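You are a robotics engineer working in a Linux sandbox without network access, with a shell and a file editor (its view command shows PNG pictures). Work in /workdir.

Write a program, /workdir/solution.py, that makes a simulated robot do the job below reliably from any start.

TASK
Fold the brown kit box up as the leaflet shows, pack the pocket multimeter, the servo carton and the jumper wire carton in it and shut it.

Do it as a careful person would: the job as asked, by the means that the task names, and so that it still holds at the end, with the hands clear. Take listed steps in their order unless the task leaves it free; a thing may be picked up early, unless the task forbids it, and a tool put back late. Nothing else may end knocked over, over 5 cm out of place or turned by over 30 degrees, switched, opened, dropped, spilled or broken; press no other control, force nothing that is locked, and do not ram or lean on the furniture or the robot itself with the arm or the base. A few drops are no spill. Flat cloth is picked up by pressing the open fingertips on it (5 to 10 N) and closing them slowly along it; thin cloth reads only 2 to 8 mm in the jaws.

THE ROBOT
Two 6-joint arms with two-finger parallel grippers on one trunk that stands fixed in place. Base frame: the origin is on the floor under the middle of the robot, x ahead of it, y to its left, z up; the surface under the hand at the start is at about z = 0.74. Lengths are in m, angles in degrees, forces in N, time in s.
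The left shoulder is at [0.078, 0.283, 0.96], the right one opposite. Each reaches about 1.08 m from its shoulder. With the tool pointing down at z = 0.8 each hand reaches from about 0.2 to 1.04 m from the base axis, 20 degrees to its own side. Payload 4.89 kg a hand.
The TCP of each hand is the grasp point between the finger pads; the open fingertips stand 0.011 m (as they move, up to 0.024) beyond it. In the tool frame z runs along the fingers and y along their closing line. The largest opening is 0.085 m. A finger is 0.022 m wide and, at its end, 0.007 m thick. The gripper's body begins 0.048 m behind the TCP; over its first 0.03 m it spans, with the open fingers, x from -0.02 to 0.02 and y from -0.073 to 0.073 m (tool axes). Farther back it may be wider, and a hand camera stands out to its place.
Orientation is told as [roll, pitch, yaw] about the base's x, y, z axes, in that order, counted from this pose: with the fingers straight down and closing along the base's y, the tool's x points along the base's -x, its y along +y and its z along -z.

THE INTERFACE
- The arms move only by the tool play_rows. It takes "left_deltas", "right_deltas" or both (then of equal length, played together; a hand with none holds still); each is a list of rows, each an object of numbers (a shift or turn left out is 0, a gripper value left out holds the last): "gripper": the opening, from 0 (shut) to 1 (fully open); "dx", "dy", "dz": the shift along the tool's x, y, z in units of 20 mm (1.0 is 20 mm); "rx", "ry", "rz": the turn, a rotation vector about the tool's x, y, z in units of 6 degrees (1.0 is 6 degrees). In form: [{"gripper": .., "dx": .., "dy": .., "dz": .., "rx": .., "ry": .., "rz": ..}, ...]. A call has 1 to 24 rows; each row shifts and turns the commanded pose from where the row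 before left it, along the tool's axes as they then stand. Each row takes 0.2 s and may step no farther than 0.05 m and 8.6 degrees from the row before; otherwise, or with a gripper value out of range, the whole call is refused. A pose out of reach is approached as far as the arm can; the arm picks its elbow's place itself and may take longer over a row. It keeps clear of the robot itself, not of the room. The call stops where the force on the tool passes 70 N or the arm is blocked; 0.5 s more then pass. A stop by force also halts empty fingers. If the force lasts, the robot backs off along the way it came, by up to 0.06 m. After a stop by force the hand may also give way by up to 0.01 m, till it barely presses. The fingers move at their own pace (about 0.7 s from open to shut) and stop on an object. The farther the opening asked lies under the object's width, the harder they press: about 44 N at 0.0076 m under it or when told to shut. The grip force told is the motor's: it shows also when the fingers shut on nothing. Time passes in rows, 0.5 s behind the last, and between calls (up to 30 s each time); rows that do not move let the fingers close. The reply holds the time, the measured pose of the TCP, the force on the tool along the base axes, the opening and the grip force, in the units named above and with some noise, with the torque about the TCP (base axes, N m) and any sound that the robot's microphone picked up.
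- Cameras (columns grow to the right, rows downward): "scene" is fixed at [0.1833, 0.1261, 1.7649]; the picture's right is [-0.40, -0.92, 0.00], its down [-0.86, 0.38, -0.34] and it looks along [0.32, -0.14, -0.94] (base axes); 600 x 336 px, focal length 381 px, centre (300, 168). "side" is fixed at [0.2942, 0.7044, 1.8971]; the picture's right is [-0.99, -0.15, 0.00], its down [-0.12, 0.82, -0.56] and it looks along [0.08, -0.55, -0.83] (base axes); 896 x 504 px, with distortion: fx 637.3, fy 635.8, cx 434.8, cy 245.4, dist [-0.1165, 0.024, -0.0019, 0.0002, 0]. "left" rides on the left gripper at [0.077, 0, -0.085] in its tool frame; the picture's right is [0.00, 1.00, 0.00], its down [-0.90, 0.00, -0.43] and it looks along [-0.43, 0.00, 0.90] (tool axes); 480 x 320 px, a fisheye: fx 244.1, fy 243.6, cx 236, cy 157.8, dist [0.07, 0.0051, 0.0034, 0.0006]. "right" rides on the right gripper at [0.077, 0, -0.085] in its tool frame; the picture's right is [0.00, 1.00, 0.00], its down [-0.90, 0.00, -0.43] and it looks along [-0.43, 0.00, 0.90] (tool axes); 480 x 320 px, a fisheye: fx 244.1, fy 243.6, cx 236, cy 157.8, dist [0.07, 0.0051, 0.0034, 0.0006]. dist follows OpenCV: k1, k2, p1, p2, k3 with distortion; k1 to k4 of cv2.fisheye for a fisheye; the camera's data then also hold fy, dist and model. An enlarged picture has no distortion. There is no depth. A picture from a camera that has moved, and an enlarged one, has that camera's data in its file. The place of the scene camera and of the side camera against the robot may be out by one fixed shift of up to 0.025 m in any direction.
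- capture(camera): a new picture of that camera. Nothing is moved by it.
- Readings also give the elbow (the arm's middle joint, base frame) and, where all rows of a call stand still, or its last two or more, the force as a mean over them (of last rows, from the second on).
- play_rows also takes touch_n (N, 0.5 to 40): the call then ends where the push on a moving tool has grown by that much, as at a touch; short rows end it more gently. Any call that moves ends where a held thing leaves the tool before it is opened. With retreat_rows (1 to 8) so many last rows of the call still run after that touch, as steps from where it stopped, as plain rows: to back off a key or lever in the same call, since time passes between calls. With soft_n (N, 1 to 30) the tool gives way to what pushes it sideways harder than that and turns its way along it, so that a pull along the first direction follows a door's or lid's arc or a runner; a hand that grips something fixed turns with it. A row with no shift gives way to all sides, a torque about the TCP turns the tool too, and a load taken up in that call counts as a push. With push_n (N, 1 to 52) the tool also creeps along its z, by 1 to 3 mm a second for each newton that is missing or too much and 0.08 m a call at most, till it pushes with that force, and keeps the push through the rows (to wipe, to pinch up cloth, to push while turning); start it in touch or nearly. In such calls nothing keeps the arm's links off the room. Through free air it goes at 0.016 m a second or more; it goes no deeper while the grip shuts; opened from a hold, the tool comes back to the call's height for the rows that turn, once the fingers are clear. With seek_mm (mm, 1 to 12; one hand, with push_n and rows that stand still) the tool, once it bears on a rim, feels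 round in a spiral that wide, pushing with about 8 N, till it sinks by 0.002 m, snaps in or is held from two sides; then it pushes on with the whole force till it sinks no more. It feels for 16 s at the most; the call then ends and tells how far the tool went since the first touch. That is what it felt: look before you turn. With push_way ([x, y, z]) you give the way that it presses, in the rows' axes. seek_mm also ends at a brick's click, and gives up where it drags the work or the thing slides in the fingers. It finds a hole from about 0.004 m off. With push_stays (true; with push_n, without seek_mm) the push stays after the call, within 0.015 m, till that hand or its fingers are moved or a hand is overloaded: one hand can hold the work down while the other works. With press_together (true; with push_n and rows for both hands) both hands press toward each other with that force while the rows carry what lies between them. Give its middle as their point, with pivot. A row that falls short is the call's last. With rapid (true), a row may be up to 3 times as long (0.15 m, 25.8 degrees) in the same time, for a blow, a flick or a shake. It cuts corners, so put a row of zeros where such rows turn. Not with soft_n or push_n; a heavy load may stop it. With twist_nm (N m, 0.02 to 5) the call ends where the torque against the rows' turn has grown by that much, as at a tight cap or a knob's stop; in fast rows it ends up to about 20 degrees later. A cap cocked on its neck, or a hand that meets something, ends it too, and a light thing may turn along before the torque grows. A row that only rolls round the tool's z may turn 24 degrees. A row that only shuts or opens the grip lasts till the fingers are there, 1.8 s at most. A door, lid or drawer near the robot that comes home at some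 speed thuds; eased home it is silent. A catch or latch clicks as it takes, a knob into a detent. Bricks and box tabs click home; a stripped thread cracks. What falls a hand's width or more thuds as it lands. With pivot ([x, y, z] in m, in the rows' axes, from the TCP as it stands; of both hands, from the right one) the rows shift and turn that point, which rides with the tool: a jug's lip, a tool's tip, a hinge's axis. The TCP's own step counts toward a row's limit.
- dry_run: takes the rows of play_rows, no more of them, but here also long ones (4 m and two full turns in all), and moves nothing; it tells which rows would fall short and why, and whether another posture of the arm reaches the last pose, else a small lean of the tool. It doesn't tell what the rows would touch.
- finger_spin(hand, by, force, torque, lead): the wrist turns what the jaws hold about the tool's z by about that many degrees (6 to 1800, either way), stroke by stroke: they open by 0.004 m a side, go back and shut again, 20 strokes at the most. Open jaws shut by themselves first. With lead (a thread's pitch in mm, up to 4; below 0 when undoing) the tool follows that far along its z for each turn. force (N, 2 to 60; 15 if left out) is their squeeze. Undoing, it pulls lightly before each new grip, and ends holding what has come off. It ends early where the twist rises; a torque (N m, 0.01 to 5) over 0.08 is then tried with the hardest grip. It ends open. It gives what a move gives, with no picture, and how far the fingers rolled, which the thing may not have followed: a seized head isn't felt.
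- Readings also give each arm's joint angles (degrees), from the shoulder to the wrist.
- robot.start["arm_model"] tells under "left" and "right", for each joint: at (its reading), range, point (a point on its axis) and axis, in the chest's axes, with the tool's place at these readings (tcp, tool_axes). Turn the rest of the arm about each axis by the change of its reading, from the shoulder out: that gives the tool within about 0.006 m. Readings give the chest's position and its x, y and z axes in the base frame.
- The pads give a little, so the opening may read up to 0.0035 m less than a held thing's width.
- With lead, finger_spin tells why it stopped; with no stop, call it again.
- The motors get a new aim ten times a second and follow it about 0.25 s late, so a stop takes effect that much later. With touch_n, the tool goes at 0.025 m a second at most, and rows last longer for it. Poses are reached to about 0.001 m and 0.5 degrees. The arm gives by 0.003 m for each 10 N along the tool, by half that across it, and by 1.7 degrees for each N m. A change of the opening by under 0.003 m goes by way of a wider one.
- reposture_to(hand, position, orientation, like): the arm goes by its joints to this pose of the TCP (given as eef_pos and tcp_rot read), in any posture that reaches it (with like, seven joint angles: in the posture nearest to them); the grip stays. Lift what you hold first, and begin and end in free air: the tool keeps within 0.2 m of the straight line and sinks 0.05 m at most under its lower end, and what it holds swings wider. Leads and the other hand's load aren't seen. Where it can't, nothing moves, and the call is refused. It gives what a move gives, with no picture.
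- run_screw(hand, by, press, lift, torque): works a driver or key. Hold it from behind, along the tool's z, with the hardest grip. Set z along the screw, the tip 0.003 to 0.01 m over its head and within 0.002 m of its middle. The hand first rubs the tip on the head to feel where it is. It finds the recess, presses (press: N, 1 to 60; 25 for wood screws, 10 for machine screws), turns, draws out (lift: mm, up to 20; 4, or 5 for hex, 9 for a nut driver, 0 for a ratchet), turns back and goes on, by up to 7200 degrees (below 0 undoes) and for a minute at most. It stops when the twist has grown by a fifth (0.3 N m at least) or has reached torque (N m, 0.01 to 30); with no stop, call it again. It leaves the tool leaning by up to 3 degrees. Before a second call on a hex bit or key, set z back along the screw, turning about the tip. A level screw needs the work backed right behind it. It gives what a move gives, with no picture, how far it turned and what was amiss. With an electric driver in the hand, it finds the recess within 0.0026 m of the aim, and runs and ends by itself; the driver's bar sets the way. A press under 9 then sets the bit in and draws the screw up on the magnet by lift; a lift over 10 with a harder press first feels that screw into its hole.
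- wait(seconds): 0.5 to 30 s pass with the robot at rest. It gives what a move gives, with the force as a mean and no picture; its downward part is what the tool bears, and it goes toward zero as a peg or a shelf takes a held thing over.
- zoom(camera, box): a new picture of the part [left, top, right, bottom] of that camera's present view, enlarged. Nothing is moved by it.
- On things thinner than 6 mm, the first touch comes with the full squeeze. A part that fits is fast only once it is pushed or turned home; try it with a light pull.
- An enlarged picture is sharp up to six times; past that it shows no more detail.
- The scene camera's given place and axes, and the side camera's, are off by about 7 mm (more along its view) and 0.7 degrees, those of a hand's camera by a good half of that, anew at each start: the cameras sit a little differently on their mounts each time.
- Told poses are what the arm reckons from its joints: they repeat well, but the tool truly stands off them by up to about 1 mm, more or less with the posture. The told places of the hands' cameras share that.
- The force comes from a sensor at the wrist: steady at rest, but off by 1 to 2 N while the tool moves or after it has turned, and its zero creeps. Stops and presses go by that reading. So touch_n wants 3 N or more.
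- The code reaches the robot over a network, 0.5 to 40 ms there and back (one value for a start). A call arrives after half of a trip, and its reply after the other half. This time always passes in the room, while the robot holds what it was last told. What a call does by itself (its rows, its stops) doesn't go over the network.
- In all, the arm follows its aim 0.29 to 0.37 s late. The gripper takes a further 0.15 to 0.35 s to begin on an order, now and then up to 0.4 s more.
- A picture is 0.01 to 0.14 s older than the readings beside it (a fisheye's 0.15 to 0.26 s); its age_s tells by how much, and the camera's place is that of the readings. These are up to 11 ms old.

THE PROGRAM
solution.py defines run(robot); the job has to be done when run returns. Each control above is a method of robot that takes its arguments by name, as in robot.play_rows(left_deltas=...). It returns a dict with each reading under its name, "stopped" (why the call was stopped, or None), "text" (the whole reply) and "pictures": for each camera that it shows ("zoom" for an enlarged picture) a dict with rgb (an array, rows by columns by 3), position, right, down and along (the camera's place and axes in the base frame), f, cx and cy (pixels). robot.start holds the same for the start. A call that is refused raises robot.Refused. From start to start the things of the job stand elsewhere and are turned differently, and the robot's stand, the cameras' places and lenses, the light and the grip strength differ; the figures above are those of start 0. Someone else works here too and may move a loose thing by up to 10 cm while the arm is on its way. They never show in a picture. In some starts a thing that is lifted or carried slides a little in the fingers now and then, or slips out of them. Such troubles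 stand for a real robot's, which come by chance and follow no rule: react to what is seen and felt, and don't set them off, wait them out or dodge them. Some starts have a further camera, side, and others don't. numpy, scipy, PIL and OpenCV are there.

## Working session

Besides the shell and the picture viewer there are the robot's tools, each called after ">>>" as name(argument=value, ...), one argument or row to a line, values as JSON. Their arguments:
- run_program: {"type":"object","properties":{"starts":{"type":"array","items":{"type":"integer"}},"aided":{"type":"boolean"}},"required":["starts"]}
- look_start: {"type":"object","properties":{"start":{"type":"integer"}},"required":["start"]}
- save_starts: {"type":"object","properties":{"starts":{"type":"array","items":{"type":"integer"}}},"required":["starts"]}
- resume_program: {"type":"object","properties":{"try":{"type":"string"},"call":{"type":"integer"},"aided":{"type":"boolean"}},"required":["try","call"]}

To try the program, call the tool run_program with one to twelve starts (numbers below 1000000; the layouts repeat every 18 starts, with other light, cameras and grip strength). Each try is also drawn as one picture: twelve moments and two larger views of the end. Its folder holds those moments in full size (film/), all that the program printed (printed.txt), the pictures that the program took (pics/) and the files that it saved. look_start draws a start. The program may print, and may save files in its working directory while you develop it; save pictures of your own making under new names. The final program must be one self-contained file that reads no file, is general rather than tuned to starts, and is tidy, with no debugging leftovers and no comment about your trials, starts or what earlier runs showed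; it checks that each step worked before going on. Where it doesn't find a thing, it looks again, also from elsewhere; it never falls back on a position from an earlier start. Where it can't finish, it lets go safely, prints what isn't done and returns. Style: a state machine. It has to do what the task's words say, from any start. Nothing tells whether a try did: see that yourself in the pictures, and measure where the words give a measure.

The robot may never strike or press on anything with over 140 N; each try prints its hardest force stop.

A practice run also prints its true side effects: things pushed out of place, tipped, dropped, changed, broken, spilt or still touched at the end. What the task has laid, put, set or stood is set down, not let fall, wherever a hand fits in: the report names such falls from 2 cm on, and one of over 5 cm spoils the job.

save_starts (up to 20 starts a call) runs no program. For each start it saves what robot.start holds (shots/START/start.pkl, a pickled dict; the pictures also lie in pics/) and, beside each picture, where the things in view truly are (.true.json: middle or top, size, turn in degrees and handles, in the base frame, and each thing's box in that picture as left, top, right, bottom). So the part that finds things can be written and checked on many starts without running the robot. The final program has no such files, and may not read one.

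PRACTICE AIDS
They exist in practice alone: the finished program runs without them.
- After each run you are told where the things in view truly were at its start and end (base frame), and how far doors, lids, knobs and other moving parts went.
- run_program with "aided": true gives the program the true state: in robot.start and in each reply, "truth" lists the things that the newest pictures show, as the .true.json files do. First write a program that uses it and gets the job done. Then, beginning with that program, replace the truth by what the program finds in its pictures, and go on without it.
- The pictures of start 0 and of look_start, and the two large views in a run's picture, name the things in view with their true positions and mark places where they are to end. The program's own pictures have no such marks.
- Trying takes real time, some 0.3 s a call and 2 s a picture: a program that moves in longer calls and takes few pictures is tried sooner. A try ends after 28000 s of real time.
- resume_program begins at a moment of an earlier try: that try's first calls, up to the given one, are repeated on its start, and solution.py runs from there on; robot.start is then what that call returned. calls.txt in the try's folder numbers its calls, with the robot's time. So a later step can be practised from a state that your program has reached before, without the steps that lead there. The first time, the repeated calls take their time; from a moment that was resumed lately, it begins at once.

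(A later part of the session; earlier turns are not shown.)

```bash
cd /workdir/dev; cat s5.py; cat dv.py
```

```text
    def over(self, item, z, width):
        """The waypoint over an item's middle with the jaws square to it."""
        grasp = self.grasp_frame(item)
        return Frame(grasp.x, grasp.y, wrap(grasp.yaw + 60, 180) - 60).tip((0, 0, z), 0, width=width)

    def pack(self):
        """Grips the next item and lifts it."""
        if not self.waiting:
            return "shut"
        hands, item = self.hands, self.waiting[0]
        across = GRIP[item].across
        wide = min(across + 18, OPEN)
        hands.move(LEFT, [hands.raised(LEFT, 160), self.over(item, 190, OPEN)])
        self.pressing.pop(LEFT, None)
        self.items[item] = self.find_loose(item, self.pictures(LEFT))
        hands.move(LEFT, [self.over(item, 160, wide), self.over(item, 70, wide)])
        find = find_item(*self.pictures(LEFT), item, self.items[item].origin, 40)
        if find.match < FOUND:
            raise Setback(f"the {item.name} is no longer under the hand")
        self.items[item] = find.pose
        hands.move(LEFT, [self.over(item, 70, wide), self.over(item, 32, wide)])
        if hands.attempt([self.over(item, 3, wide)], touch_n=8):
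            if self.setbacks["pack"] % 2:
                self.waiting.append(self.waiting.pop(0))
            raise Setback(f"a finger met something beside the {item.name}")
        hands.move(LEFT, [self.over(item, 3, across - 4)._replace(width=across - 7)] * 7)
        if abs(hands.pose(LEFT).width - across + 1) > 4:
            raise Setback(f"the {item.name} is not between the fingers")
        self.held = item
        hands.move(LEFT, [self.over(item, CARRY, across - 4)._replace(width=across - 7)], step=25, slips=0)
        return "stow"

    def free_slot(self, item):
        """The place nearest to an item's own slot that leaves room for it and for the fingers."""
        grip = GRIP[item]
        packed = [self.box.local(self.footprint(thing)) for thing in ITEMS if thing not in self.waiting]
        taken = np.concatenate(packed + [np.full((1, 3), 1e3)])[:, :2]
        places = [(u, v, yaw) for u in range(-48, 49, 3) for v in range(-33, 37, 3) for yaw in (0, -90)]
        for u, v, yaw in sorted(places, key=lambda place: np.linalg.norm(vec(*place) - grip.slot)):
            thing, jaws = vec(grip.along, grip.across) / 2, vec(16, grip.across / 2 + 20)
            if yaw:
                thing, jaws = thing[::-1], jaws[::-1]
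            gaps = np.abs(taken - (u, v))
            if (abs(u) + thing[0] <= 86 and -70 <= v - thing[1] and v + thing[1] <= 56
                    and abs(u) + jaws[0] <= 93 and abs(v + 2) + jaws[1] <= 69
                    and not (gaps < thing + 6).all(1).any() and not (gaps < jaws).all(1).any()):
                return Frame(*self.box.world((u, v, 0))[:2], self.box.yaw + yaw)
        raise Setback(f"there is no room for the {item.name}")

    def glance(self, scan=None):
        """Checks from behind the lid that the box has stayed where the nearer look found it."""
        known = self.box
        self.look(RIGHT, -290, scan, height=300)
        if np.linalg.norm(self.box.origin - known.origin) < 9 and abs(wrap(self.box.yaw - known.yaw)) < 3:
            self.box = known

    def stow(self):
        """Carries the item over its slot, sets it down there and sees that it lies inside."""
        hands, item = self.hands, self.held
        across, squeeze = GRIP[item].across, hands.aim[LEFT].width
        twist = self.items[item].yaw - Rotation.from_matrix(self.over(item, 0, 0).rot @ DOWN).as_euler("xyz", degrees=True)[2]
        self.glance()
        slot = self.free_slot(item)

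        def at(z, offset=(0, 0), width=squeeze):
            return slot.tip((*offset, z), 0, width=across - 4)._replace(width=width)

        hands.move(LEFT, [at(CARRY)], step=35, slips=0)
        find = find_held(*self.pictures(LEFT), item, Frame(slot.x, slot.y, slot.yaw + twist), CARRY - 3)
        offset = (-slot.local(find.pose.origin)[0] if find.match > 0.4 else 0, 0)
        hands.move(LEFT, [at(CARRY, offset)], slips=0)
        hands.attempt([at(CARD + 1, offset)], slips=0, touch_n=8)
        if hands.tip(LEFT)[2] > TABLE + CARD + 18:
            hands.move(LEFT, [hands.raised(LEFT, CARRY + 20)])
            raise Setback(f"the {item.name} met something on its way down")
        hands.grip(LEFT, across + 9, 5)
        self.held = None
        hands.move(LEFT, [hands.raised(LEFT, 90)], step=20)
        if not self.inspect(item):
            raise Setback(f"the {item.name} does not lie in the box as it should")
        return "pack"

    def inspect(self, item):
        """Ticks an item off if it is seen in the box, clear of where the wings and the flap go."""
        find = find_item(self.look(LEFT, 20, height=170), item, self.box.origin, 85, CARD)
        if find.match > FOUND:
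            self.items[item] = find.pose
            u, v, _ = self.box.local(self.footprint(item)).T
            if np.abs(u).max() < 92 and -79 < v.min() and v.max() < 64:
                self.waiting.remove(item)
        return item not in self.waiting

    def shut(self):
        """Leaflet step 8. The right hand brings the lid over, the left tucks the flap in."""
        hands = self.hands
        self.glance()
        back, bent = self.folds["back"], max(self.folds.get("lid", 0), 0)

        def finger(v, z, lean=35):
            return self.box.tip((0, v, z), -90, (0, lean), (0, -FINGER))

        def jaw(v, z, lean, width=60):
            return self.box.tip((0, v, z), 0, (0, -lean), (0, width / 2), width)

        def on_lid(wall, lid, along, lean, gap=1.5, width=60):
            slope = wall + max(lid, bent)
            return jaw(BACK_V - 48.2 * cosd(wall) - along * cosd(slope) - gap * sind(slope),
                       1.5 + 48.2 * sind(wall) + along * sind(slope) - gap * cosd(slope), lean, width)

        def astride(lid):
            return on_lid(90, lid, 50, np.degrees(np.arccos((50 * sind(lid) - 1.5 * cosd(lid) + 1.5) / 60)))

        def on_flap(lid, flap, along=28):
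            rise, slope = 90 - lid, 90 - lid - flap
            return finger(BACK_V + 152.8 * cosd(rise) + along * cosd(slope) - 1.5 * sind(slope),
                          49.7 + 152.8 * sind(rise) + along * sind(slope) + 1.5 * cosd(slope), 20)

        start = max(back - 23, 12)
        hands.both([hands.raised(LEFT, TRAVEL), finger(100, TRAVEL), finger(95, 30), finger(84, 30)],
                   [jaw(-300, 230, 30, 0), jaw(-300, 130, 55, 0), on_lid(start, 0, 170, 55, 6, 0)])
        hands.move(RIGHT, [on_lid(wall, 0, 137, 55, 6, 0) for wall in np.linspace(start, 90, 9)], step=20)
        hands.move(RIGHT, [on_lid(90, 0, 135, 55, 6)] * 3 + [on_lid(90, 10, 100, 60, 5), on_lid(90, 20, 55, 65, 3)], step=15)
        self.folds.update(back=50, lid=45, flap=60)
        hands.move(RIGHT, [astride(lid) for lid in (35, 50, 62, 70)], step=5, swing=5)
        self.note("lid 70")
        hands.move(LEFT, [finger(110, 45), finger(110, 90), on_flap(68, 45, 30)], step=20)
        hands.move(LEFT, [on_flap(68, flap) for flap in (60, 75, 90, 105, 118)], step=6)
        self.note("flap in")
        hands.both([on_flap(*spot) for spot in ((71, 118), (74, 116), (76, 112, 26), (78, 108, 22), (78, 108, 22))],
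                   [astride(lid) for lid in (74, 78, 81, 84, 87)])
        self.note("tucked")
        hands.move(LEFT, [finger(95, 70, 20), finger(90, 125, 20), finger(55, 120, 15), finger(55, 95, 15)], step=20)
        hands.attempt([finger(55, 50, 15)], touch_n=15)
        if self.box.local(hands.tip(LEFT))[2] > 68:
            raise Setback("the lid does not go down")
        hands.move(LEFT, [finger(55, 50, 15)], step=8)
        hands.wait(8)
        self.note("pressed")
        hands.move(RIGHT, [jaw(-70, 90, 33), jaw(-150, 170, 20), jaw(-260, 220, 0)])
        hands.move(LEFT, [finger(55, 60, 15), finger(100, 150, 15)])
        self.folds.update(back=90, lid=90, flap=90)
        hands.wait(3)
        self.look(LEFT, 70, {"lid": np.arange(30, 93, 4), "flap": (0, 20, 40, 90)}, u=-80)
        self.expect("lid", 84)
        self.expect("flap", 60)
        return "done"

    def let_go(self):
        """Opens the jaws that pinch card or nothing, and lifts both hands clear."""
        hands = self.hands
        if self.held and hands.pose(LEFT).width < GRIP[self.held].across - 5:
            self.held = None
        for hand in (LEFT, RIGHT):
            width = hands.pose(hand).width
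            if width > hands.aim[hand].width + 1 and not (hand == LEFT and self.held):
                hands.attempt(**{hand: [hands.pose(hand)._replace(width=min(width + 20, OPEN))] * 4})
        hands.attempt([hands.raised(LEFT, 160)], [hands.raised(RIGHT, 160)], step=25)
        self.pressing.clear()
        self.folds.pop("base", None)

    def recover(self):
        """Backs off, sees how things now stand and names the state to go on with."""
        state, carried = self.troubled, self.held
        self.let_go()
        if state == "survey":
            return state
        if state in ("pack", "stow"):
            if self.held:
                return "stow"
            if carried:
                self.inspect(carried)
            return "pack"
        scan = {name: np.arange(-40 if name[0] == "ear" else 0, 106, 5) for name in CREASES.get(state, ())}
        if STEPS.index(state) <= STEPS.index("slide"):
            self.hands.move(RIGHT, [self.box.tip((0, -290, 260), 90)])
            self.look(LEFT, 100, scan, height=260)
        else:
            self.hands.move(LEFT, [self.box.tip((0, 100, 200), -90)])
            self.look(RIGHT, -290, scan, height=300)
        if state in ("square", "sides", "ears", "front"):
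            return "square"
        return state

    def work(self):
        state = "survey"
        while state != "done":
            try:
                state = getattr(self, state)()
            except (Setback, self.hands.robot.Refused) as trouble:
                print(f"{state}: {trouble}")
                if state != "recover":
                    self.troubled = state
                self.setbacks[self.troubled] += 1
                if self.setbacks[self.troubled] > RETRIES:
                    return self.give_up()
                state = "recover"
        print("The box is folded, packed and shut.")

    def give_up(self):
        self.let_go()
        print("Not done:", ", ".join(STEPS[STEPS.index(self.troubled):]))

import pickle, glob, sys, types, time
def log(*a):
    with open('log.txt', 'a') as f: print(*a, file=f)
np.set_printoptions(precision=1, suppress=True, linewidth=200)
_m = sys.modules['devmod'] = types.ModuleType('devmod')
for _c in (Way, Frame, Item): _c.__module__ = 'devmod'; setattr(_m, _c.__name__, _c)
TN = {'front wall': 'front', 'wall top': 'top', 'inner wall': 'inner', 'back wall': 'back', 'lid': 'lid', 'lid flap': 'flap'}
for _s, _n in ((NEAR, 'right'), (FAR, 'left')):
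    TN[_n + ' side'] = ('side', _s); TN[_n + ' lid wing'] = ('wing', _s); TN[_n + ' front ear'] = ('ear', _s, 1); TN[_n + ' back ear'] = ('ear', _s, -1)
def short(k): return k if isinstance(k, str) else k[0] + ('N' if k[1] < 0 else 'F') + ('' if len(k) < 3 else 'f' if k[2] > 0 else 'b')
class DevHands(Hands):
    n = 0; pics = 0
    def __init__(self, robot):
        self.truth, self.fresh = {}, {}
        if 'left_eef_pos' in robot.start: super().__init__(robot)
        self.robot = robot
    def call(self, name, **kw):
        self.n += 1; r = super().call(name, **kw)
        self.reading = {k: v for k, v in self.reading.items() if k not in ('pictures', 'truth')}
        self.fresh = {t['name']: t for t in r.get('truth', []) or []}; self.truth.update(self.fresh)
        extra = [l for l in r['text'].split('\n') if l and not l.startswith(('left_', 'right_', 'left joints', 'right joints', 'chest', 'time_s', 'stops so far'))]
        if extra and name != 'capture': log('   NOTE', self.n, [e[:170] for e in extra])
        if name == 'play_rows':
            for h in (LEFT, RIGHT):
                if np.linalg.norm(self.force(h)) > 58: log('   FORCE', self.n, h, self.force(h))
        if name == 'play_rows' and any(a <= self.n <= b for a, b in LOUD):
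            B = JOB.box
            log('   ', self.n, *(f'{h[0]}{B.local(self.tip(h))} e{(self.pose(h).pos - WANT.get(h, self.aim[h]).pos) @ B.rot} F{(self.force(h) @ B.rot).round()} w{self.pose(h).width:.1f}' for h in (LEFT, RIGHT) if h + '_deltas' in kw), ' '.join(f'{short(k)}={v:.0f}' for k, v in JOB.true_folds().items() if k in WATCH))
        return r
    def _rows(self, hand, steps):
        rows, last = super()._rows(hand, steps); WANT[hand] = last
        return rows, last
WANT = {}; WATCH = ('front', 'top', 'inner', 'back', 'lid', 'flap') if UNTIL in ('done', 'pack') else ('front', 'top', 'inner')
def chopped(self, hand, ways, **options):
    if CHOP and any(a <= self.n + 1 <= b for a, b in LOUD):
        for k in range(0, len(ways), CHOP): Hands0.move(self, hand, ways[k:k + CHOP], **options)
    else: Hands0.move(self, hand, ways, **options)
Hands0 = Hands; DevHands.move = chopped
class DevJob(Job):
    def __init__(self, robot):
        global Hands
        old, Hands = Hands, DevHands
        super().__init__(robot); Hands = old; self.shown = {}
    def true_folds(self): return {TN[n[14:]]: t['now'] for n, t in self.hands.fresh.items() if n[14:] in TN}
    def note(self, tag):
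        H = self.hands; T = self.true_folds()
        d = ' '.join(f'{short(k)}={v:.0f}' for k, v in T.items() if abs(v - self.shown.get(k, 0)) > 3); self.shown.update(T)
        if self.box: log(f'[{H.n}] {tag}', *(f'{h[0]}{self.box.local(H.tip(h))} e{(H.pose(h).pos - H.aim[h].pos) @ self.box.rot} w{H.pose(h).width:.1f}' for h in (LEFT, RIGHT)), d)
    def read_box(self, view, scan):
        s = super().read_box(view, scan); H = self.hands; T = self.true_folds(); b = H.fresh.get('brown kit box'); out = ''
        if b: out = 'err %s %.1f' % (s.box.local(1000 * vec(*b['centre']))[:2], wrap(b['yaw'] - 180 - s.box.yaw))
        f = ' '.join(f'{short(k)}={s.folds.get(k, 0):.0f}' + (f'/{T[k]:.0f}' if k in T else '') for k in PANELS if k in scan or (k in T and abs(T[k] - s.folds.get(k, 0)) > 9))
        log(f'[{H.n}] {view.hand[0]} box {s.box.x:.0f},{s.box.y:.0f},{s.box.yaw:.1f} m{s.match:.2f}', out, f); self.shown.update(T)
        with open('looks.pkl', 'ab') as o: pickle.dump((H.n, view.__dict__ | {'rgb': None, 'clear': view.clear.astype(np.uint8)}, self.box, self.folds, scan, s.box, s.folds, H.fresh), o)
        return s
    def item_note(self, tag, item, find):
        t = self.hands.fresh.get(item.name); p = find.pose
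        log(f'[{self.hands.n}] {tag} {item.name[:6]} {self.box.local(p.origin)[:2]} {wrap(p.yaw - self.box.yaw):.0f} m{find.match:.2f}', 'err %s z%.0f %.1f' % (p.local(1000 * vec(*t['centre']))[:2], 1000 * t['centre'][2] - 740 - item.size[2] / 2, wrap(t['yaw'] - p.yaw, 180)) if t else '')
    def mark(self, name):
        H = self.hands
        with open('states.pkl', 'ab') as f:
            pickle.dump((H.n, name, {k: v for k, v in self.__dict__.items() if k not in ('hands', 'survey')}, {k: v for k, v in H.__dict__.items() if k != 'robot'}), f)
        log(f'== {name} call={H.n} t={H.reading["time_s"]}')
    def load(self, run, call):
        with open(f'/workdir/runs/{run}/states.pkl', 'rb') as f:
            while True:
                n, k, a, b = pickle.load(f)
                if n == call and not (k == 'pack' and not a['waiting']): self.__dict__.update(a); self.hands.__dict__.update({'checks': {LEFT: 0, RIGHT: 0}, 'halted': set()} | b); return k
def spy(name):
    inner = globals()[name]
    def outer(view, item, *a, **k):
        find = inner(view, item, *a, **k)
        if JOB.state != 'survey' or find.match < 0.7: JOB.item_note(name, item, find)
        with open('items.pkl', 'ab') as o: pickle.dump((JOB.hands.n, name, view.__dict__ | {'rgb': None, 'clear': view.clear.astype(np.uint8)}, item.name, a, k, find.pose, find.match, JOB.hands.fresh.get(item.name)), o)
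        return find
    globals()[name] = outer
spy('find_item'); spy('find_held')
class Stop(Exception): pass
def traced(name):
    inner = getattr(Job, name)
    def outer(self):
        self.mark(name); self.state = name
        if name == UNTIL: raise Stop
        try: return inner(self)
        except Setback as e: self.note('SETBACK ' + str(e)[:90]); raise
    setattr(DevJob, name, outer)
for _n in STEPS + ('recover',): traced(_n)
def run(robot):
    global JOB
    j = JOB = DevJob(robot)
    if RESUME:
        first = j.load(*RESUME); j.hands.wait(0.5)
        for h in (LEFT, RIGHT):
            if j.hands.tip(h)[2] > 840: j.hands.settle(h)
        def once():
            del j.survey
            return first
        j.survey = once
    try: j.work()
    except Stop: pass
```

```bash
cd /workdir/dev; cat s2.py; cat s3.py
```

```text
# ---------------------------------------------------------------------------- the box's pattern

CARD = 3.0
WALL = 48.0
SIDE_U, WING_U = 101.5, 97.0
FRONT_V, BACK_V, LID_V, FLAP_V, EAR_V = 81.5, -81.5, -129.7, -282.5, 78.0
NEAR, FAR = -1, 1

Panel = namedtuple("Panel", "parent hinge out corners")


def pattern():
    """The blank's panels, parents first: hinge point, way out from the hinge, corners when flat."""
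    def panel(parent, hinge, out, outline):
        return Panel(parent, vec(*hinge, CARD / 2), vec(*out, 0),
                     np.array([(u, v, z) for u, v in outline for z in (0, CARD)], float))

    def across(parent, hinge_v, *half):
        return panel(parent, (0, hinge_v), (0, np.sign(hinge_v)),
                     [(side * u, v) for u, v in half for side in (NEAR, FAR)])

    def beside(parent, side, hinge, out, *outline):
        return panel(parent, (side * hinge[0], hinge[1]), (side * out[0], out[1]),
                     [(side * u, v) for u, v in outline])

    panels = {
        "base": panel(None, (0, BACK_V), (0, 1), [(side * SIDE_U, v) for side in (NEAR, FAR) for v in (FRONT_V, BACK_V)]),
        "front": across("base", FRONT_V, (SIDE_U, FRONT_V), (SIDE_U, 129.7)),
        "top": across("front", 129.7, (98, 129.7), (98, 136.3)),
        "inner": across("top", 136.3, (98, 136.3), (95.5, 182.5)),
        "back": across("base", BACK_V, (SIDE_U, BACK_V), (SIDE_U, LID_V)),
        "lid": across("back", LID_V, (WING_U, LID_V), (WING_U, FLAP_V)),
        "flap": across("lid", FLAP_V, (92, FLAP_V), (81, -322.5)),
    }
    for side in (NEAR, FAR):
        panels["side", side] = beside("base", side, (SIDE_U, 0), (1, 0), (SIDE_U, EAR_V),
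                                      (149.5, EAR_V), (149.5, -EAR_V), (SIDE_U, -EAR_V))
        panels["wing", side] = beside("lid", side, (WING_U, 0), (1, 0), (WING_U, -136.5), (113, -143.5),
                                      (125, -157.5), (137, -180), (137, -260.5), (WING_U, -276.5))
        for end, root, tip in ((1, EAR_V, 138.0), (-1, -EAR_V, -133.3)):
            panels["ear", side, end] = beside(
                ("side", side), side, (0, root), (0, end), (104.5, root), (104.5, tip),
                (137.6, tip), (147.6, tip - 20 * end), (147.6, root))
    return panels


PANELS = pattern()


def folded(folds):
    """Each panel's corners in the box frame, with the creases at the given angles."""
    poses, corners = {None: (np.eye(3), np.zeros(3))}, {}
    for name, panel in PANELS.items():
        rot, shift = poses[panel.parent]
        angle = folds.get(name, 0.0)
        if angle:
            up = vec(0, 0, 1)
            bend = (np.eye(3) + sind(angle) * (np.outer(up, panel.out) - np.outer(panel.out, up))
                    + (cosd(angle) - 1) * (np.outer(up, up) + np.outer(panel.out, panel.out)))
            rot, shift = rot @ bend, shift + rot @ (panel.hinge - bend @ panel.hinge)
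        poses[name] = rot, shift
        corners[name] = panel.corners @ rot.T + shift
    return corners


# ---------------------------------------------------------------------------- pictures

Sighting = namedtuple("Sighting", "box folds match seen")
Edges = namedtuple("Edges", "first second share normal rays tried panel")


class View:
    """One picture of a hand camera. The mount is its turn and shift against the told place."""

    def __init__(self, picture, hand, obstacles):
        self.data, self.hand = picture, hand
        self.told_centre = 1000 * vec(*picture["position"])
        self.told_axes = np.array([picture["right"], picture["down"], picture["along"]], float).T
        self.set_mount(np.zeros(6))
        self.rgb = picture["rgb"].astype(np.float32) + 2
        self.table, self.card = np.ones(3), None
        clear = np.full(self.rgb.shape[:2], 1, np.uint8)
        for centre, radius in obstacles:
            offset = (centre - self.centre) @ self.axes
            distance = np.linalg.norm(offset)
            if distance > radius and offset[2] > 0.1 * distance:
                size = 1.15 * picture["f"] * np.arcsin(radius / distance)
                cv2.circle(clear, tuple(map(int, self.pixels(centre))), int(size), 0, -1)
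        self.clear = clear.astype(np.float32)

    def mounted(self, mount):
        return (self.told_centre + self.told_axes @ mount[3:],
                self.told_axes @ Rotation.from_rotvec(np.radians(mount[:3])).as_matrix())

    def set_mount(self, mount):
        self.centre, self.axes = self.mounted(mount)

    def pixels(self, points):
        data = self.data
        x, y, z = np.moveaxis((points - self.centre) @ self.axes, -1, 0)
        radius = np.hypot(x, y) + 1e-9
        angle = np.minimum(np.arctan2(radius, z), 1.5)
        scale = angle * np.polyval([*data["dist"][::-1], 1], angle ** 2) / radius
        return np.stack([data["cx"] + data["f"] * x * scale,
                         data["cy"] + data["fy"] * y * scale], -1) - 0.5

    def sample(self, flat, height=0.0):
        """White-balanced colours at (x, y) points over the table, and where they can be seen."""
        points = np.concatenate([flat, np.full(flat.shape[:-1] + (1,), TABLE + height)], -1)
        where = self.pixels(points).astype(np.float32)
        colour = cv2.remap(self.rgb, where, None, cv2.INTER_LINEAR, borderMode=cv2.BORDER_REPLICATE)
        return colour / self.table, cv2.remap(self.clear, where, None, cv2.INTER_LINEAR) > 0.99

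    def cardness(self, colour):
        """0 for the table's hue, 1 for the card's."""
        return warmth(colour) / self.card


def warmth(colour):
    return np.log(colour[..., 0] / colour[..., 2])


def greenness(colour):
    return np.log(colour[..., 1] / np.sqrt(colour[..., 0] * colour[..., 2]))


def shadow(points, centre, height=0.0):
    """Where the rays from a camera through the points meet a level plane."""
    drop = np.maximum(centre[2] - points[..., 2:], 10.0)
    return centre[:2] + (points[..., :2] - centre[:2]) * (centre[2] - TABLE - height) / drop


def grid(middle, half, pitch):
    """Points on the table: x grows along the rows, y down the columns."""
    offsets = np.arange(-half, half + pitch / 2, pitch)
    return np.stack(np.meshgrid(middle[0] + offsets, middle[1] + offsets), -1)


def learn_colours(view):
    """The table is the commonest near-grey under the camera, the card the commonest brown."""
    view.table = np.ones(3)
    colour, seen = view.sample(grid(view.centre[:2] + (120, 0), 260, 5))
    colour = colour[seen]
    warm, green = warmth(colour), greenness(colour)
    lit = (colour.mean(1) > 0.5 * np.median(colour.mean(1))) & (np.abs(green) < 0.15)
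    grey, brown = lit & (np.abs(warm) < 0.25), lit & (warm > 0.35) & (warm < 0.9)
    if grey.sum() < 200 or brown.sum() < 200:
        return None
    table = np.median(colour[grey], 0)
    return table, float(np.median(warm[brown]) - warmth(table))


def card_evidence(view, points):
    """+1 where the picture shows card, -1 where it shows something else, 0 where it can't tell."""
    colour, seen = view.sample(points)
    hue = view.cardness(colour)
    evidence = np.clip(np.minimum(4 * hue - 2, 5.5 - 3 * hue), -1, 1)
    evidence[np.abs(greenness(colour)) > 0.25] = -1
    return (evidence * (seen & (colour.mean(-1) > 0.22))).astype(np.float32)


def silhouette(view, box, corners, points):
    pitch = points[0, 1, 0] - points[0, 0, 0]
    mask = np.zeros(points.shape[:2], np.uint8)
    for panel in corners.values():
        outline = (shadow(box.world(panel), view.centre) - points[0, 0]) / pitch
        cv2.fillConvexPoly(mask, cv2.convexHull(np.int32(np.round(outline * 16))), 1, shift=4)
    return mask


def search_box(view, guess, folds, turns):
    """The pose whose silhouette covers most card and least else, within 25 cm of the guess."""
    pitch, corners = 5.0, folded(folds)
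    field, patch = grid(guess.origin, 630, pitch), grid(guess.origin, 380, pitch)
    evidence, best = card_evidence(view, field), (-np.inf, guess)
    for yaw in guess.yaw + turns:
        mask = silhouette(view, Frame(guess.x, guess.y, yaw), corners, patch)
        _, score, _, at = cv2.minMaxLoc(
            cv2.matchTemplate(evidence, mask.astype(np.float32), cv2.TM_CCORR))
        if score > best[0]:
            best = score, Frame(guess.x + at[0] * pitch - 250, guess.y + at[1] * pitch - 250, wrap(yaw))
    return best[1]


def search_fold(view, box, folds, name, angles):
    """The angle of one crease that explains the picture best; in doubt, the expected one."""
    points = grid(box.world((0, -70, 0)), 400, 2.0)
    evidence = card_evidence(view, points)
    scores = [(evidence * silhouette(view, box, folded({**folds, name: angle}), points)).sum()
              - 0.7 * abs(angle - folds.get(name, 0.0)) for angle in angles]
    return float(angles[int(np.argmax(scores))])


def find_edges(view, box, folds, reach):
    """Looks for the step from card to table across the silhouette of the expected box."""
    corners = folded(folds)
    flat = shadow(box.world(np.concatenate(list(corners.values()))), view.centre)
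    hulls, samples, start = [], [], 0
    for number, panel in enumerate(corners.values()):
        hull = start + cv2.convexHull(np.float32(flat[start:start + len(panel)]), returnPoints=False)[:, 0]
        start += len(panel)
        along = flat[np.roll(hull, -1)] - flat[hull]
        length = np.linalg.norm(along, axis=1) + 1e-9
        normal = along[:, ::-1] * (1, -1) / length[:, None]
        hulls.append((normal, (normal * flat[hull]).sum(1)))
        for first, second, size, out in zip(hull, np.roll(hull, -1), length, normal):
            samples += [(first, second, at / size, *out, number) for at in np.arange(4, size - 3, 4.0)]
    samples = np.array(samples)
    first, second, number = (samples[:, column].astype(int) for column in (0, 1, 5))
    share, normal = samples[:, 2:3], samples[:, 3:5]
    points = flat[first] * (1 - share) + flat[second] * share
    probes = points[:, None] + normal[:, None] * vec(0.1, 3, 7)[:, None]
    free = ~np.any([(probes @ normals.T < limits).all(-1).any(-1) for normals, limits in hulls], 0)
    first, second, number, share, normal, points = (
        values[free] for values in (first, second, number, share, normal, points))

    def lifted(xy):
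        return np.column_stack([xy, np.full(len(xy), TABLE)])

    pixel = 1 / np.linalg.norm(view.pixels(lifted(points + normal)) - view.pixels(lifted(points)), axis=1)
    steps = np.arange(-reach - 4, reach + 4.1, 0.5)
    colour, seen = view.sample(points[:, None] + (normal * pixel[:, None])[:, None] * steps[:, None])
    hue, rows = view.cardness(colour), np.arange(len(points))[:, None]
    spots = np.arange(8, len(steps) - 8)
    likeness = np.clip(hue, 0, 1)
    contrast = sum(likeness[:, spots - k] - likeness[:, spots + k] for k in range(1, 7)) / 6
    spot = spots[np.argmax(contrast - 0.15 * np.abs(steps[spots]) / reach, 1)][:, None]
    inside = colour[rows, spot - np.arange(5, 9)].mean(1)
    outside = colour[rows, spot + np.arange(5, 9)].mean(1)
    tried = seen[rows, spot + np.arange(-8, 9)].all(1) & (outside.mean(1) > 0.22) & (pixel < 4.5)
    good = (tried & (np.abs(view.cardness(inside) - 1.1) < 0.45) & (view.cardness(outside) < 0.4)
            & (view.cardness(outside) > -0.5) & (inside.mean(1) > 0.2))
    window = colour[rows, spot + np.arange(-5, 6)]
    tint, high, low = (values[..., 0] - values[..., 2] for values in (window, inside, outside))
    cover = (tint - low[:, None]) / np.maximum(high - low, 1e-3)[:, None]
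    offset = steps[spot[:, 0]] + 0.5 * (np.clip(cover, -0.2, 1.2).sum(1) - 5.5)
    rays = (lifted(points + normal * (offset * pixel)[:, None]) - view.centre) @ view.axes
    return Edges(first[good], second[good], share[good], normal[good] / pixel[good, None],
                 rays[good], np.bincount(number[tried], minlength=len(PANELS)), number[good])


def edge_errors(edges, corners, centre, axes):
    """How many pixels the edges that were found lie outside the model's silhouette."""
    flat = shadow(corners, centre)
    model = flat[edges.first] * (1 - edges.share) + flat[edges.second] * edges.share
    return ((shadow(centre + edges.rays @ axes.T, centre) - model) * edges.normal).sum(1)


def fit_box(views, box, folds, loose=(), mounts=None):
    """Fits the box's pose, the loose creases and, if given, the camera mounts to the pictures."""
    hands = sorted(mounts or ())
    start = np.concatenate([(box.x, box.y, box.yaw), [folds.get(name, 0.0) for name in loose],
                            *(mounts[hand] for hand in hands)])
    spread = np.concatenate([(20, 20, 5), [6] * len(loose), *([0.3] * 3 + [3, 3, 7] for _ in hands)])
    prior = np.concatenate([start[:3 + len(loose)], np.zeros(6 * len(hands))])

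    def unpack(values):
        return (Frame(*values[:3]), {**folds, **dict(zip(loose, values[3:]))},
                dict(zip(hands, values[3 + len(loose):].reshape(-1, 6))))

    def errors(values, found):
        pose, angles, fitted = unpack(values)
        corners = pose.world(np.concatenate(list(folded(angles).values())))
        return np.concatenate([
            edge_errors(edges, corners, *(view.mounted(fitted[view.hand]) if fitted else (view.centre, view.axes)))
            for view, edges in zip(views, found)])

    values = start
    for reach, softness in ((9, 2.0), (5, 1.0), (3, 0.5), (3, 0.5)):
        found = [find_edges(view, *unpack(values)[:2], reach) for view in views]

        def costs(trial):
            error = errors(trial, found)
            robust = np.sign(error) * softness * np.sqrt(np.log1p((error / softness) ** 2))
            return np.concatenate([robust, (trial - prior) / spread])

        values = least_squares(costs, values, x_scale=spread, max_nfev=12).x
        for view in views if mounts else ():
            view.set_mount(unpack(values)[2][view.hand])
    box, folds, fitted = unpack(values)
    if mounts:
        mounts.update(fitted)
    panels = np.concatenate([edges.panel for edges in found])
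    hits = np.bincount(panels[np.abs(errors(values, found)) < 1.3], minlength=len(PANELS))
    tried = sum(edges.tried for edges in found)
    return Sighting(box, folds, hits.sum() / max(tried.sum(), 60), dict(zip(PANELS, zip(hits, tried))))

# ---------------------------------------------------------------------------- the things on the table

Item = namedtuple("Item", "name size face")
Find = namedtuple("Find", "pose match")

# A face lists the patches printed on the top: half length in x, from y, to y, and the colour
# against the table's.
WHITE, GREY, BROWN = (1.45, 1.42, 1.4), (0.9, 0.9, 0.9), (0.9, 0.7, 0.5)
METER = Item("pocket multimeter", (54, 90, 17), (
    (27, -45, 45, (1.1, 0.8, 0.4)), (23, -41, 41, (0.33, 0.33, 0.33)), (19, 16, 37, (0.9, 0.95, 0.85))))
SERVO = Item("servo carton", (66, 44, 21), (
    (33, -22, 22, (0.31, 0.52, 1.0)), (32, -18, -2, WHITE), (28, 4, 13, (0.75, 0.9, 1.25))))
JUMPER = Item("jumper wire carton", (86, 38, 17), (
    (43, -19, 19, (0.4, 0.8, 0.5)), (42, -15.5, -1.5, WHITE), (37, 4, 11, (0.8, 1.1, 0.85))))
ITEMS = (METER, JUMPER, SERVO)


def features(colour):
    return np.stack([warmth(colour), 2 * greenness(colour), 0.7 * np.log(colour.mean(-1))],
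                    -1).astype(np.float32)


def face_template(item, pitch, floor, skew=(0, 0)):
    """Points on and just round an item's top, and how they look with its foot seen shifted by skew."""
    def axis(length):
        half = np.ceil((length / 2 + 4) / pitch)
        return np.arange(-half, half + 1) * pitch

    x, y = np.meshgrid(axis(item.size[0]), axis(item.size[1]))
    colour = np.full(x.shape + (3,), BROWN if floor else GREY)
    layers = [(share, item.face[0]) for share in (1.0, 0.5)] + [(0.0, patch) for patch in item.face]
    for share, (half, low, high, paint) in layers:
        across, along = x - share * skew[0], y - share * skew[1]
        inside = np.minimum(half - np.abs(across), np.minimum(along - low, high - along))
        paint = vec(*paint) * (0.7 if share else 1)
        colour += np.clip(0.5 + inside / (2 * pitch), 0, 1)[..., None] * (paint - colour)
    return np.stack([x, y], -1), features(colour)


def fit_item(view, item, guess, floor):
    """Refines an item's x, y and yaw; the match is 1 at best. Off the table, card lies under it."""
    skew = (view.centre[:2] - guess[:2]) * item.size[2] / (view.centre[2] - TABLE - floor)
    points, template = face_template(item, 1.5, floor, skew @ turn("z", guess[2])[:2, :2])
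    mean = template.mean((0, 1))
    template = (template - mean) / np.linalg.norm(template - mean)

    def compare(pose):
        colour, seen = view.sample(pose[:2] + points @ turn("z", pose[2])[:2, :2].T, floor + item.size[2])
        looks = features(colour)
        offset = looks.mean((0, 1))
        likeness = ((looks - offset) * template).sum() / (np.linalg.norm(looks - offset) + 1e-6)
        return likeness, np.linalg.norm((offset - mean)[:2]), seen.mean()

    simplex = guess + np.vstack([np.zeros(3), np.diag([2.0, 2.0, 4.0])])
    pose = minimize(lambda trial: -compare(trial)[0], guess, method="Nelder-Mead",
                    options=dict(initial_simplex=simplex, xatol=0.1, fatol=1e-3)).x
    likeness, off_colour, seen = compare(pose)
    return Find(Frame(*pose), likeness - 0.5 * off_colour - 0.5 * (1 - seen))


def find_item(view, item, middle, half, floor=0.0):
    """Looks for an item's top within a square round a point."""
    pitch, height = 3.0, floor + item.size[2]
    field = grid(middle, 1.42 * half + 50, pitch)
    colour, seen = view.sample(field, height)
    looks = cv2.GaussianBlur(features(colour) * seen[..., None], (0, 0), 0.6)
    looks += np.random.default_rng(0).normal(0, 0.04, looks.shape).astype(np.float32)
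    template, centre, peaks = face_template(item, pitch, floor)[1], (len(field) - 1) / 2, []
    for yaw in range(0, 360, 10):
        turned = cv2.warpAffine(looks, cv2.getRotationMatrix2D((centre, centre), yaw, 1),
                                looks.shape[:2], borderMode=cv2.BORDER_REFLECT)
        scores = cv2.matchTemplate(turned, template, cv2.TM_CCOEFF_NORMED)
        cells = np.moveaxis(np.indices(scores.shape), 0, -1) + np.array(template.shape[:2]) // 2
        offsets = pitch * (cells[..., ::-1] - centre) @ turn("z", yaw)[:2, :2].T
        scores[np.abs(offsets).max(-1) > half] = -1
        at = np.unravel_index(np.argmax(scores), scores.shape)
        peaks.append((scores[at], *(field[0, 0] + centre * pitch + offsets[at]), yaw))
    guesses = []
    for _, *pose in sorted(peaks, reverse=True):
        if len(guesses) < 3 and all(abs(wrap(pose[2] - other[2])) > 45 for other in guesses):
            guesses.append(vec(*pose))
    return max((fit_item(view, item, guess, floor) for guess in guesses), key=lambda find: find.match)


def find_held(view, item, expected, floor):
    """Where an item hangs in the jaws; it may have slid sideways or down."""
    return max((fit_item(view, item, vec(expected.x, expected.y, expected.yaw), floor - sag)
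                for sag in (0, 5, 10)), key=lambda find: find.match)


def free_depth(views, box):
    """The x of the foot of what stands behind the blank: the first long, straight step in light."""
    pitch = 2.0
    points = grid((box.x + 100, box.y - 70), 300, pitch)
    total, count = 0.0, 1e-3
    for view in views:
        colour, seen = view.sample(points)
        card = cv2.dilate(silhouette(view, box, folded({}), points), np.ones((7, 7), np.uint8))
        usable = cv2.erode(np.uint8(seen), np.ones((5, 5), np.uint8)) * (1 - card)
        light = cv2.GaussianBlur(np.log(colour.mean(-1)), (0, 0), 1)
        total = total + usable * np.clip(np.gradient(light, axis=1), -0.08, 0.08)
        count = count + usable
    rise = np.clip(total / np.maximum(count, 1.5), 0, None) * (points[..., 0] > box.x + 140)
    rows, columns = np.indices(rise.shape)
    slopes = np.linspace(-0.2, 0.2, 41)
    lines = [np.round(columns - slope * (rows - len(rise) / 2)).astype(int) + 40 for slope in slopes]
    scores = np.array([np.bincount(line.ravel(), np.where(rise > 0.025, rise, 0).ravel(), len(rise) + 80)
                       for line in lines])
    if scores.max() < 1.5:
        return None
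    first = np.argmax(scores.max(0) > 0.6 * scores.max())
    slope, column = np.unravel_index(np.argmax(scores[:, :first + 4]), (len(slopes), first + 4))
    foot = points[(lines[slope] == column) & (rise > 0.025)]
    return float(np.percentile(foot[:, 0], 15))
```

```bash
cd /workdir/runs; ls; cat 046*/log.txt | cut -c1-220
```

```text
002_start0
003_start0
004_start0
005_start0
006_start0
007_start0
008_start0
009_start0
010_start0
011_start0
012_start0
013_start0
014_start0
015_start0
016_start0
017_start0
018_start0
019_start0
020_start0
021_start0
022_start0
023_start0
024_start0
025_start0
026_start0
027_start0
028_start0
029_start0
030_start0
031_start0
032_start0
033_start0
034_start0
035_start11
035_start8
035_start9
036_start0
036_start1
036_start10
036_start13
036_start14
036_start15
036_start17
036_start2
036_start3
036_start4
036_start5
036_start9
037_start10
037_start14
038_start10
039_start10
040_start10
041_start10
042_start10
043_start10
044_start10
045_start0
045_start14
045_start3
045_start8
046_start3
== front call=92 t=191.8
    93 l[  0.8 197.5  22.2] e[ 0.8 -0.5  0.2] F[-4. -1.  2.] w0.0 inner=0 top=-0 front=1
    94 l[  0.5 197.6   6.4] e[ 0.5 -0.4  0.4] F[-3. -1.  3.] w0.0 inner=0 top=-0 front=1
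    95 l[  0.7 192.3   0.7] e[0.7 5.9 0.4] F[-4. 16.  7.] w0.0 inner=0 top=-0 front=1
    96 l[  0.9 190.8  10.5] e[ 1.   5.9 -0.9] F[-2. 16.  3.] w0.0 inner=3 top=3 front=3
    97 l[  0.9 186.1  22.2] e[0.9 5.4 0.4] F[-4. 17.  6.] w0.0 inner=13 top=13 front=0
    98 l[  0.9 178.8  32.8] e[0.9 5.  2.1] F[-3. 17. 11.] w0.0 inner=27 top=16 front=-0
    99 l[  0.9 199.2   1.5] e[ 0.8  0.3 -0. ] F[-3. -0.  3.] w0.0 inner=9 top=3 front=-0
    100 l[  0.5 185.9   9.4] e[0.5 1.9 0.1] F[-3.  5.  1.] w0.0 inner=13 top=6 front=2
    101 l[  0.3 176.3  21.7] e[ 0.3  0.4 -0.1] F[-2.  2.  0.] w0.0 inner=16 top=9 front=9
    102 l[  0.1 164.2  41.2] e[ 0.1  0.1 -0.2] F[-0. -0. -2.] w0.0 inner=18 top=11 front=20
    103 l[  0.4 146.4  62.1] e[0.4 0.6 0.6] F[-1.  1. -1.] w0.0 inner=18 top=11 front=37
    104 l[  0.2 122.4  75.5] e[0.2 0.2 0. ] F[-2.  1. -0.] w0.0 inner=18 top=11 front=56
    105 l[ 0.4 96.8 82.7] e[0.4 1.3 0.6] F[-1.  1.  0.] w0.0 inner=16 top=10 front=75
    106 l[ 0.5 87.3 83.2] e[0.5 1.  0.7] F[-2.  1.  0.] w0.0 inner=16 top=10 front=81
    107 l[ 0.2 82.8 85.9] e[0.2 1.  0.8] F[-0.  1.  2.] w0.0 inner=14 top=8 front=85
    108 l[ 0.6 68.9 80.3] e[0.6 0.9 0.6] F[-0.  2.  3.] w0.0 inner=20 top=13 front=91
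    109 l[ 0.8 58.9 72.6] e[0.8 1.1 2. ] F[-2.  2.  6.] w0.0 inner=26 top=26 front=92
    110 l[ 0.9 52.  60.7] e[ 0.9 -0.2  2.2] F[-2.  0.  6.] w0.0 inner=26 top=49 front=92
    111 l[ 0.9 50.6 54.7] e[ 0.8 -1.4  9.8] F[-5.  0. 24.] w0.0 inner=27 top=63 front=91
    113 l[-0.  62.5 75.6] e[-0.1  0.6  0.5] F[-2. -1.  1.] w0.0 inner=14 top=59 front=72
    114 l[  0.  118.8 103.6] e[-0.  -0.2 -0.1] F[-1. -2.  0.] w0.0 inner=12 top=47 front=52
    115 l[ -0.1 190.7 219. ] e[-0.   0.7 -1. ] F[-4. -0.  2.] w0.0 front=52 inner=12 top=47
[117] l box 388,-208,-0.8 m0.90 err [ 0.8 -2.8] -0.2 front=55/52 top=45/47
== roll call=117 t=233.2
    118 l[ -0.  101.8  72. ] e[-0.   0.1  0.4] F[-2. -2.  2.] w85.2 inner=12 top=47 front=52
    119 l[ 0.1 83.5 58.9] e[ 0.1 -0.2  0.3] F[-2. -2.  1.] w85.2 inner=12 top=47 front=52
    120 l[ 0.1 51.7 64.2] e[0.1 0.  0.6] F[-1.  2.  3.] w85.2 inner=12 top=46 front=86
    121 l[-0.1 68.1 50.1] e[-0.1  3.1 -1.2] F[-3.  9.  2.] w60.9 inner=16 top=56 front=69
    123 l[-0.1 65.9 39.9] e[-0.   3.1 -1.9] F[-4.  8.  2.] w54.3 inner=22 top=74 front=68
    125 l[-0.  63.8 32.7] e[ 0.1 -0.3  0.7] F[-5.  0.  6.] w53.1 inner=25 top=83 front=74
    127 l[ 0.1 64.4 27.5] e[ 0.1 -0.1  7. ] F[-10.   4.  20.] w51.9 inner=43 top=75 front=77
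    129 l[ 0.3 63.5  8.8] e[ 0.3 -1.5 -0.8] F[-5. -5.  4.] w39.6 inner=91 front=84 top=48
   NOTE 131 ['stopped in row 3 (left hand): the held thing left the tool; the commanded pose is now the measured one']
    131 l[ 0.4 67.1  8.7] e[ 0.4 -1.8 -0.5] F[-6. -3.  3.] w29.1 inner=96 front=88 top=59
    132 l[ 0.3 68.8  7.7] e[ 0.3 -0.3 -1.4] F[-4. -5.  0.] w26.7 r[  1.2 -42.6   8.7] e[ 2.1 -1.  12.2] F[-0.  2. 49.] w0.0 inner=98 front=88 top=61
    133 l[-0.3 73.9  9.1] e[-0.4  0.4 -0.6] F[-5. -4.  1.] w18.3 front=89 inner=104 top=68
    134 l[-0.3 75.3  9.1] e[-0.4 -4.4 -0.4] F[ -4. -21.  -0.] w13.2 front=90 inner=106 top=70
    135 l[-0.4 79.3  9.4] e[-0.5 -7.9  0.8] F[ -4. -32.   3.] w11.1 inner=108 front=90 top=70
== lock call=136 t=267.4
```

```bash
cd /workdir/runs; for d in 045_start0 045_start8 045_start14 045_start3; do echo "#### $d"; grep -n -A14 "== front" $d/log.txt | cut -c1-200 | head -24; done
```

```text
#### 045_start0
#### 045_start8
#### 045_start14
#### 045_start3grep: 045_start0/log.txt: No such file or directory
grep: 045_start8/log.txt: No such file or directory
grep: 045_start14/log.txt: No such file or directory
grep: 045_start3/log.txt: No such file or directory
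```

```bash
cd /workdir/runs; ls 045_start0 046_start3 | head -40; for d in 045_start0 045_start8 045_start14 045_start3; do echo "#### $d"; grep -A14 "== front" $d/printed.txt | cut -c1-200 | head -22; done
```

```text
045_start0:
calls.txt
film
film.png
items.pkl
looks.pkl
pics
printed.txt
solution.py
states.pkl

046_start3:
calls.txt
film
film.png
log.txt
looks.pkl
pics
printed.txt
solution.py
states.pkl
#### 045_start0
== front call=84 t=180.8
[95] l box 429,-127,-3.4 m0.96 err [-1.4 -0.2] -0.6 front=52/51 top=54/50
== roll call=95 t=211.0
   NOTE 99 ['stopped in row 7 (left hand): the held thing left the tool; the commanded pose is now the measured one']
   NOTE 101 ['stopped in row 6 (left hand): the held thing left the tool; the commanded pose is now the measured one']
   NOTE 102 ['stopped in row 2 (left hand): the held thing left the tool; the commanded pose is now the measured one']
   NOTE 106 ['stopped in row 3 (left hand): the held thing left the tool; the commanded pose is now the measured one']
== lock call=112 t=241.6
   NOTE 118 ['heard: click, click']
[118] seat l[ 0.2 77.9 50.7] e[ 0.1 -0.9 12.7] w0.0 r[  1.7 -40.2   9.1] e[ 2.9 -1.3 12.6] w0.0 top=90 inner=89 front=90 earNf=90 earFf=90
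[122] l box 432,-127,-3.7 m0.94 err [-2.4  1.1] -0.3 
== slide call=122 t=260.9
[131] l box 437,-30,0.0 m0.94 err [-1.7  1.3] -0.0 
== back call=131 t=278.4
[136] r box 435,-29,0.0 m1.00 err [0.2 0.2] -0.0 
#### 045_start8
== front call=84 t=175.5
[95] l box 483,-127,-0.2 m0.92 err [-1.5 -0.6] 0.2 front=53/51 top=49/49
== roll call=95 t=204.7
   NOTE 99 ['stopped in row 4 (left hand): the held thing left the tool; the commanded pose is now the measured one']
   NOTE 103 ['stopped in row 3 (left hand): the held thing left the tool; the commanded pose is now the measured one']
   NOTE 105 ['stopped in row 4 (left hand): the held thing left the tool; the commanded pose is now the measured one']
   NOTE 108 ['stopped in row 3 (left hand): the held thing left the tool; the commanded pose is now the measured one']
== lock call=113 t=233.8
   NOTE 116 ['heard: click, click']
[119] seat l[-0.1 77.6 50.8] e[-0.1 -1.6 12.8] w0.0 r[  1.7 -39.5   8.7] e[ 2.9 -0.1 12.2] w0.0 top=90 inner=89 front=90 earNf=90 earFf=90
[123] l box 488,-128,-0.7 m0.82 err [-2.9  0.6] -0.3 
== slide call=123 t=252.2
[132] l box 482,-32,0.2 m0.94 err [-2.9  1.2] -0.2 
== back call=132 t=269.7
[137] r box 480,-31,0.2 m0.99 err [-0.7 -0.3] -0.2 
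#### 045_start14
== front call=84 t=179.9
[95] l box 362,-170,-0.4 m0.93 err [-0.9 -1. ] 0.4 front=53/51 top=52/50
== roll call=95 t=210.2
   NOTE 99 ['stopped in row 7 (left hand): the held thing left the tool; the commanded pose is now the measured one']
   NOTE 109 ['stopped in row 3 (left hand): the held thing left the tool; the commanded pose is now the measured one']
== lock call=111 t=238.2
   NOTE 117 ['heard: click, click']
[117] seat l[-0.1 78.1 50.8] e[-0.1 -0.8 12.8] w0.0 r[  0.4 -39.5   8.9] e[ 1.6  0.7 12.3] w0.0 top=90 inner=89 front=90 earFf=90 earNf=90
[121] l box 360,-171,-0.4 m0.90 err [0.9 1.3] 0.4 
== slide call=121 t=256.8
[130] l box 359,-37,0.1 m0.91 err [2.2 1. ] -0.1 
== back call=130 t=274.4
[135] r box 361,-36,0.2 m1.00 err [ 0.1 -0.5] -0.2 
[151] back up l[  0.4 -15.9   9.3] e[ 0.4 -1.6 12.7] w0.0 r[ -0.4 -69.4 210.2] e[-0.3 -0.6 -2.2] w3.1 flap=15 back=89 earNb=90 lid=6
[161] r box 363,-37,0.2 m1.00 err [-0.6 -0.4] -0.2 back=5/5 flap=22
#### 045_start3
== front call=91 t=190.8
[102] l box 388,-209,-0.7 m0.89 err [ 0.9 -2.5] -0.3 front=55/51 top=43/42
== roll call=102 t=220.9
[122] setback l[-0.7 76.9  8.2] e[ -0.7 -10.   -1.8] w38.1 r[  0.7 -34.    9. ] e[ 1.5  6.8 12.1] w0.0 inner=114 front=84 top=19 earFf=89 earNf=89
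roll: the inner wall did not roll down
== recover call=122 t=258.3
[128] l box 387,-211,-0.8 m0.82 err [ 0.6 -0.7] 0.8 front=53/52 top=76/36 inner=12/67
== roll call=128 t=267.8
[133] l box 388,-208,-0.5 m0.90 err [ 0.4 -4.3] 0.5 top=76/36 inner=13/67
== lock call=145 t=298.3
[151] seat l[ 1.  77.6 51.5] e[ 0.8 -1.1 13.5] w0.0 r[  1.  -42.    8.9] e[ 1.2  2.3 12.3] w0.0 inner=79 top=44 earFf=94 earNf=94
   NOTE 153 ['stopped in row 14 (left hand): the force on the tool passed its limit at 70 N (the readings are from after the stop); the commanded pose is now the measured one']
[153] setback l[ 1.4 83.1 29.7] e[0. 0. 0.] w33.9 r[  1.4 -44.8   9.4] e[0. 0. 0.] w0.0 inner=66 front=19 top=82
lock: a move was stopped: stopped in row 14 (left hand): the force on the tool passed its limit at 70 N (the readings are from after the stop); the commanded pose is now the measured one
== recover call=153 t=320.2
```

```bash
cd /workdir/runs; grep -l "top=" 0*/printed.txt | tail -20; ls ../start0/pics
```

```text
016_start0/printed.txt
017_start0/printed.txt
019_start0/printed.txt
020_start0/printed.txt
021_start0/printed.txt
022_start0/printed.txt
023_start0/printed.txt
024_start0/printed.txt
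025_start0/printed.txt
027_start0/printed.txt
028_start0/printed.txt
029_start0/printed.txt
032_start0/printed.txt
033_start0/printed.txt
034_start0/printed.txt
038_start10/printed.txt
045_start0/printed.txt
045_start14/printed.txt
045_start3/printed.txt
045_start8/printed.txt
000_left.json
000_left.png
000_right.json
000_right.png
000_scene.json
000_scene.png
000_side.json
000_side.png
```

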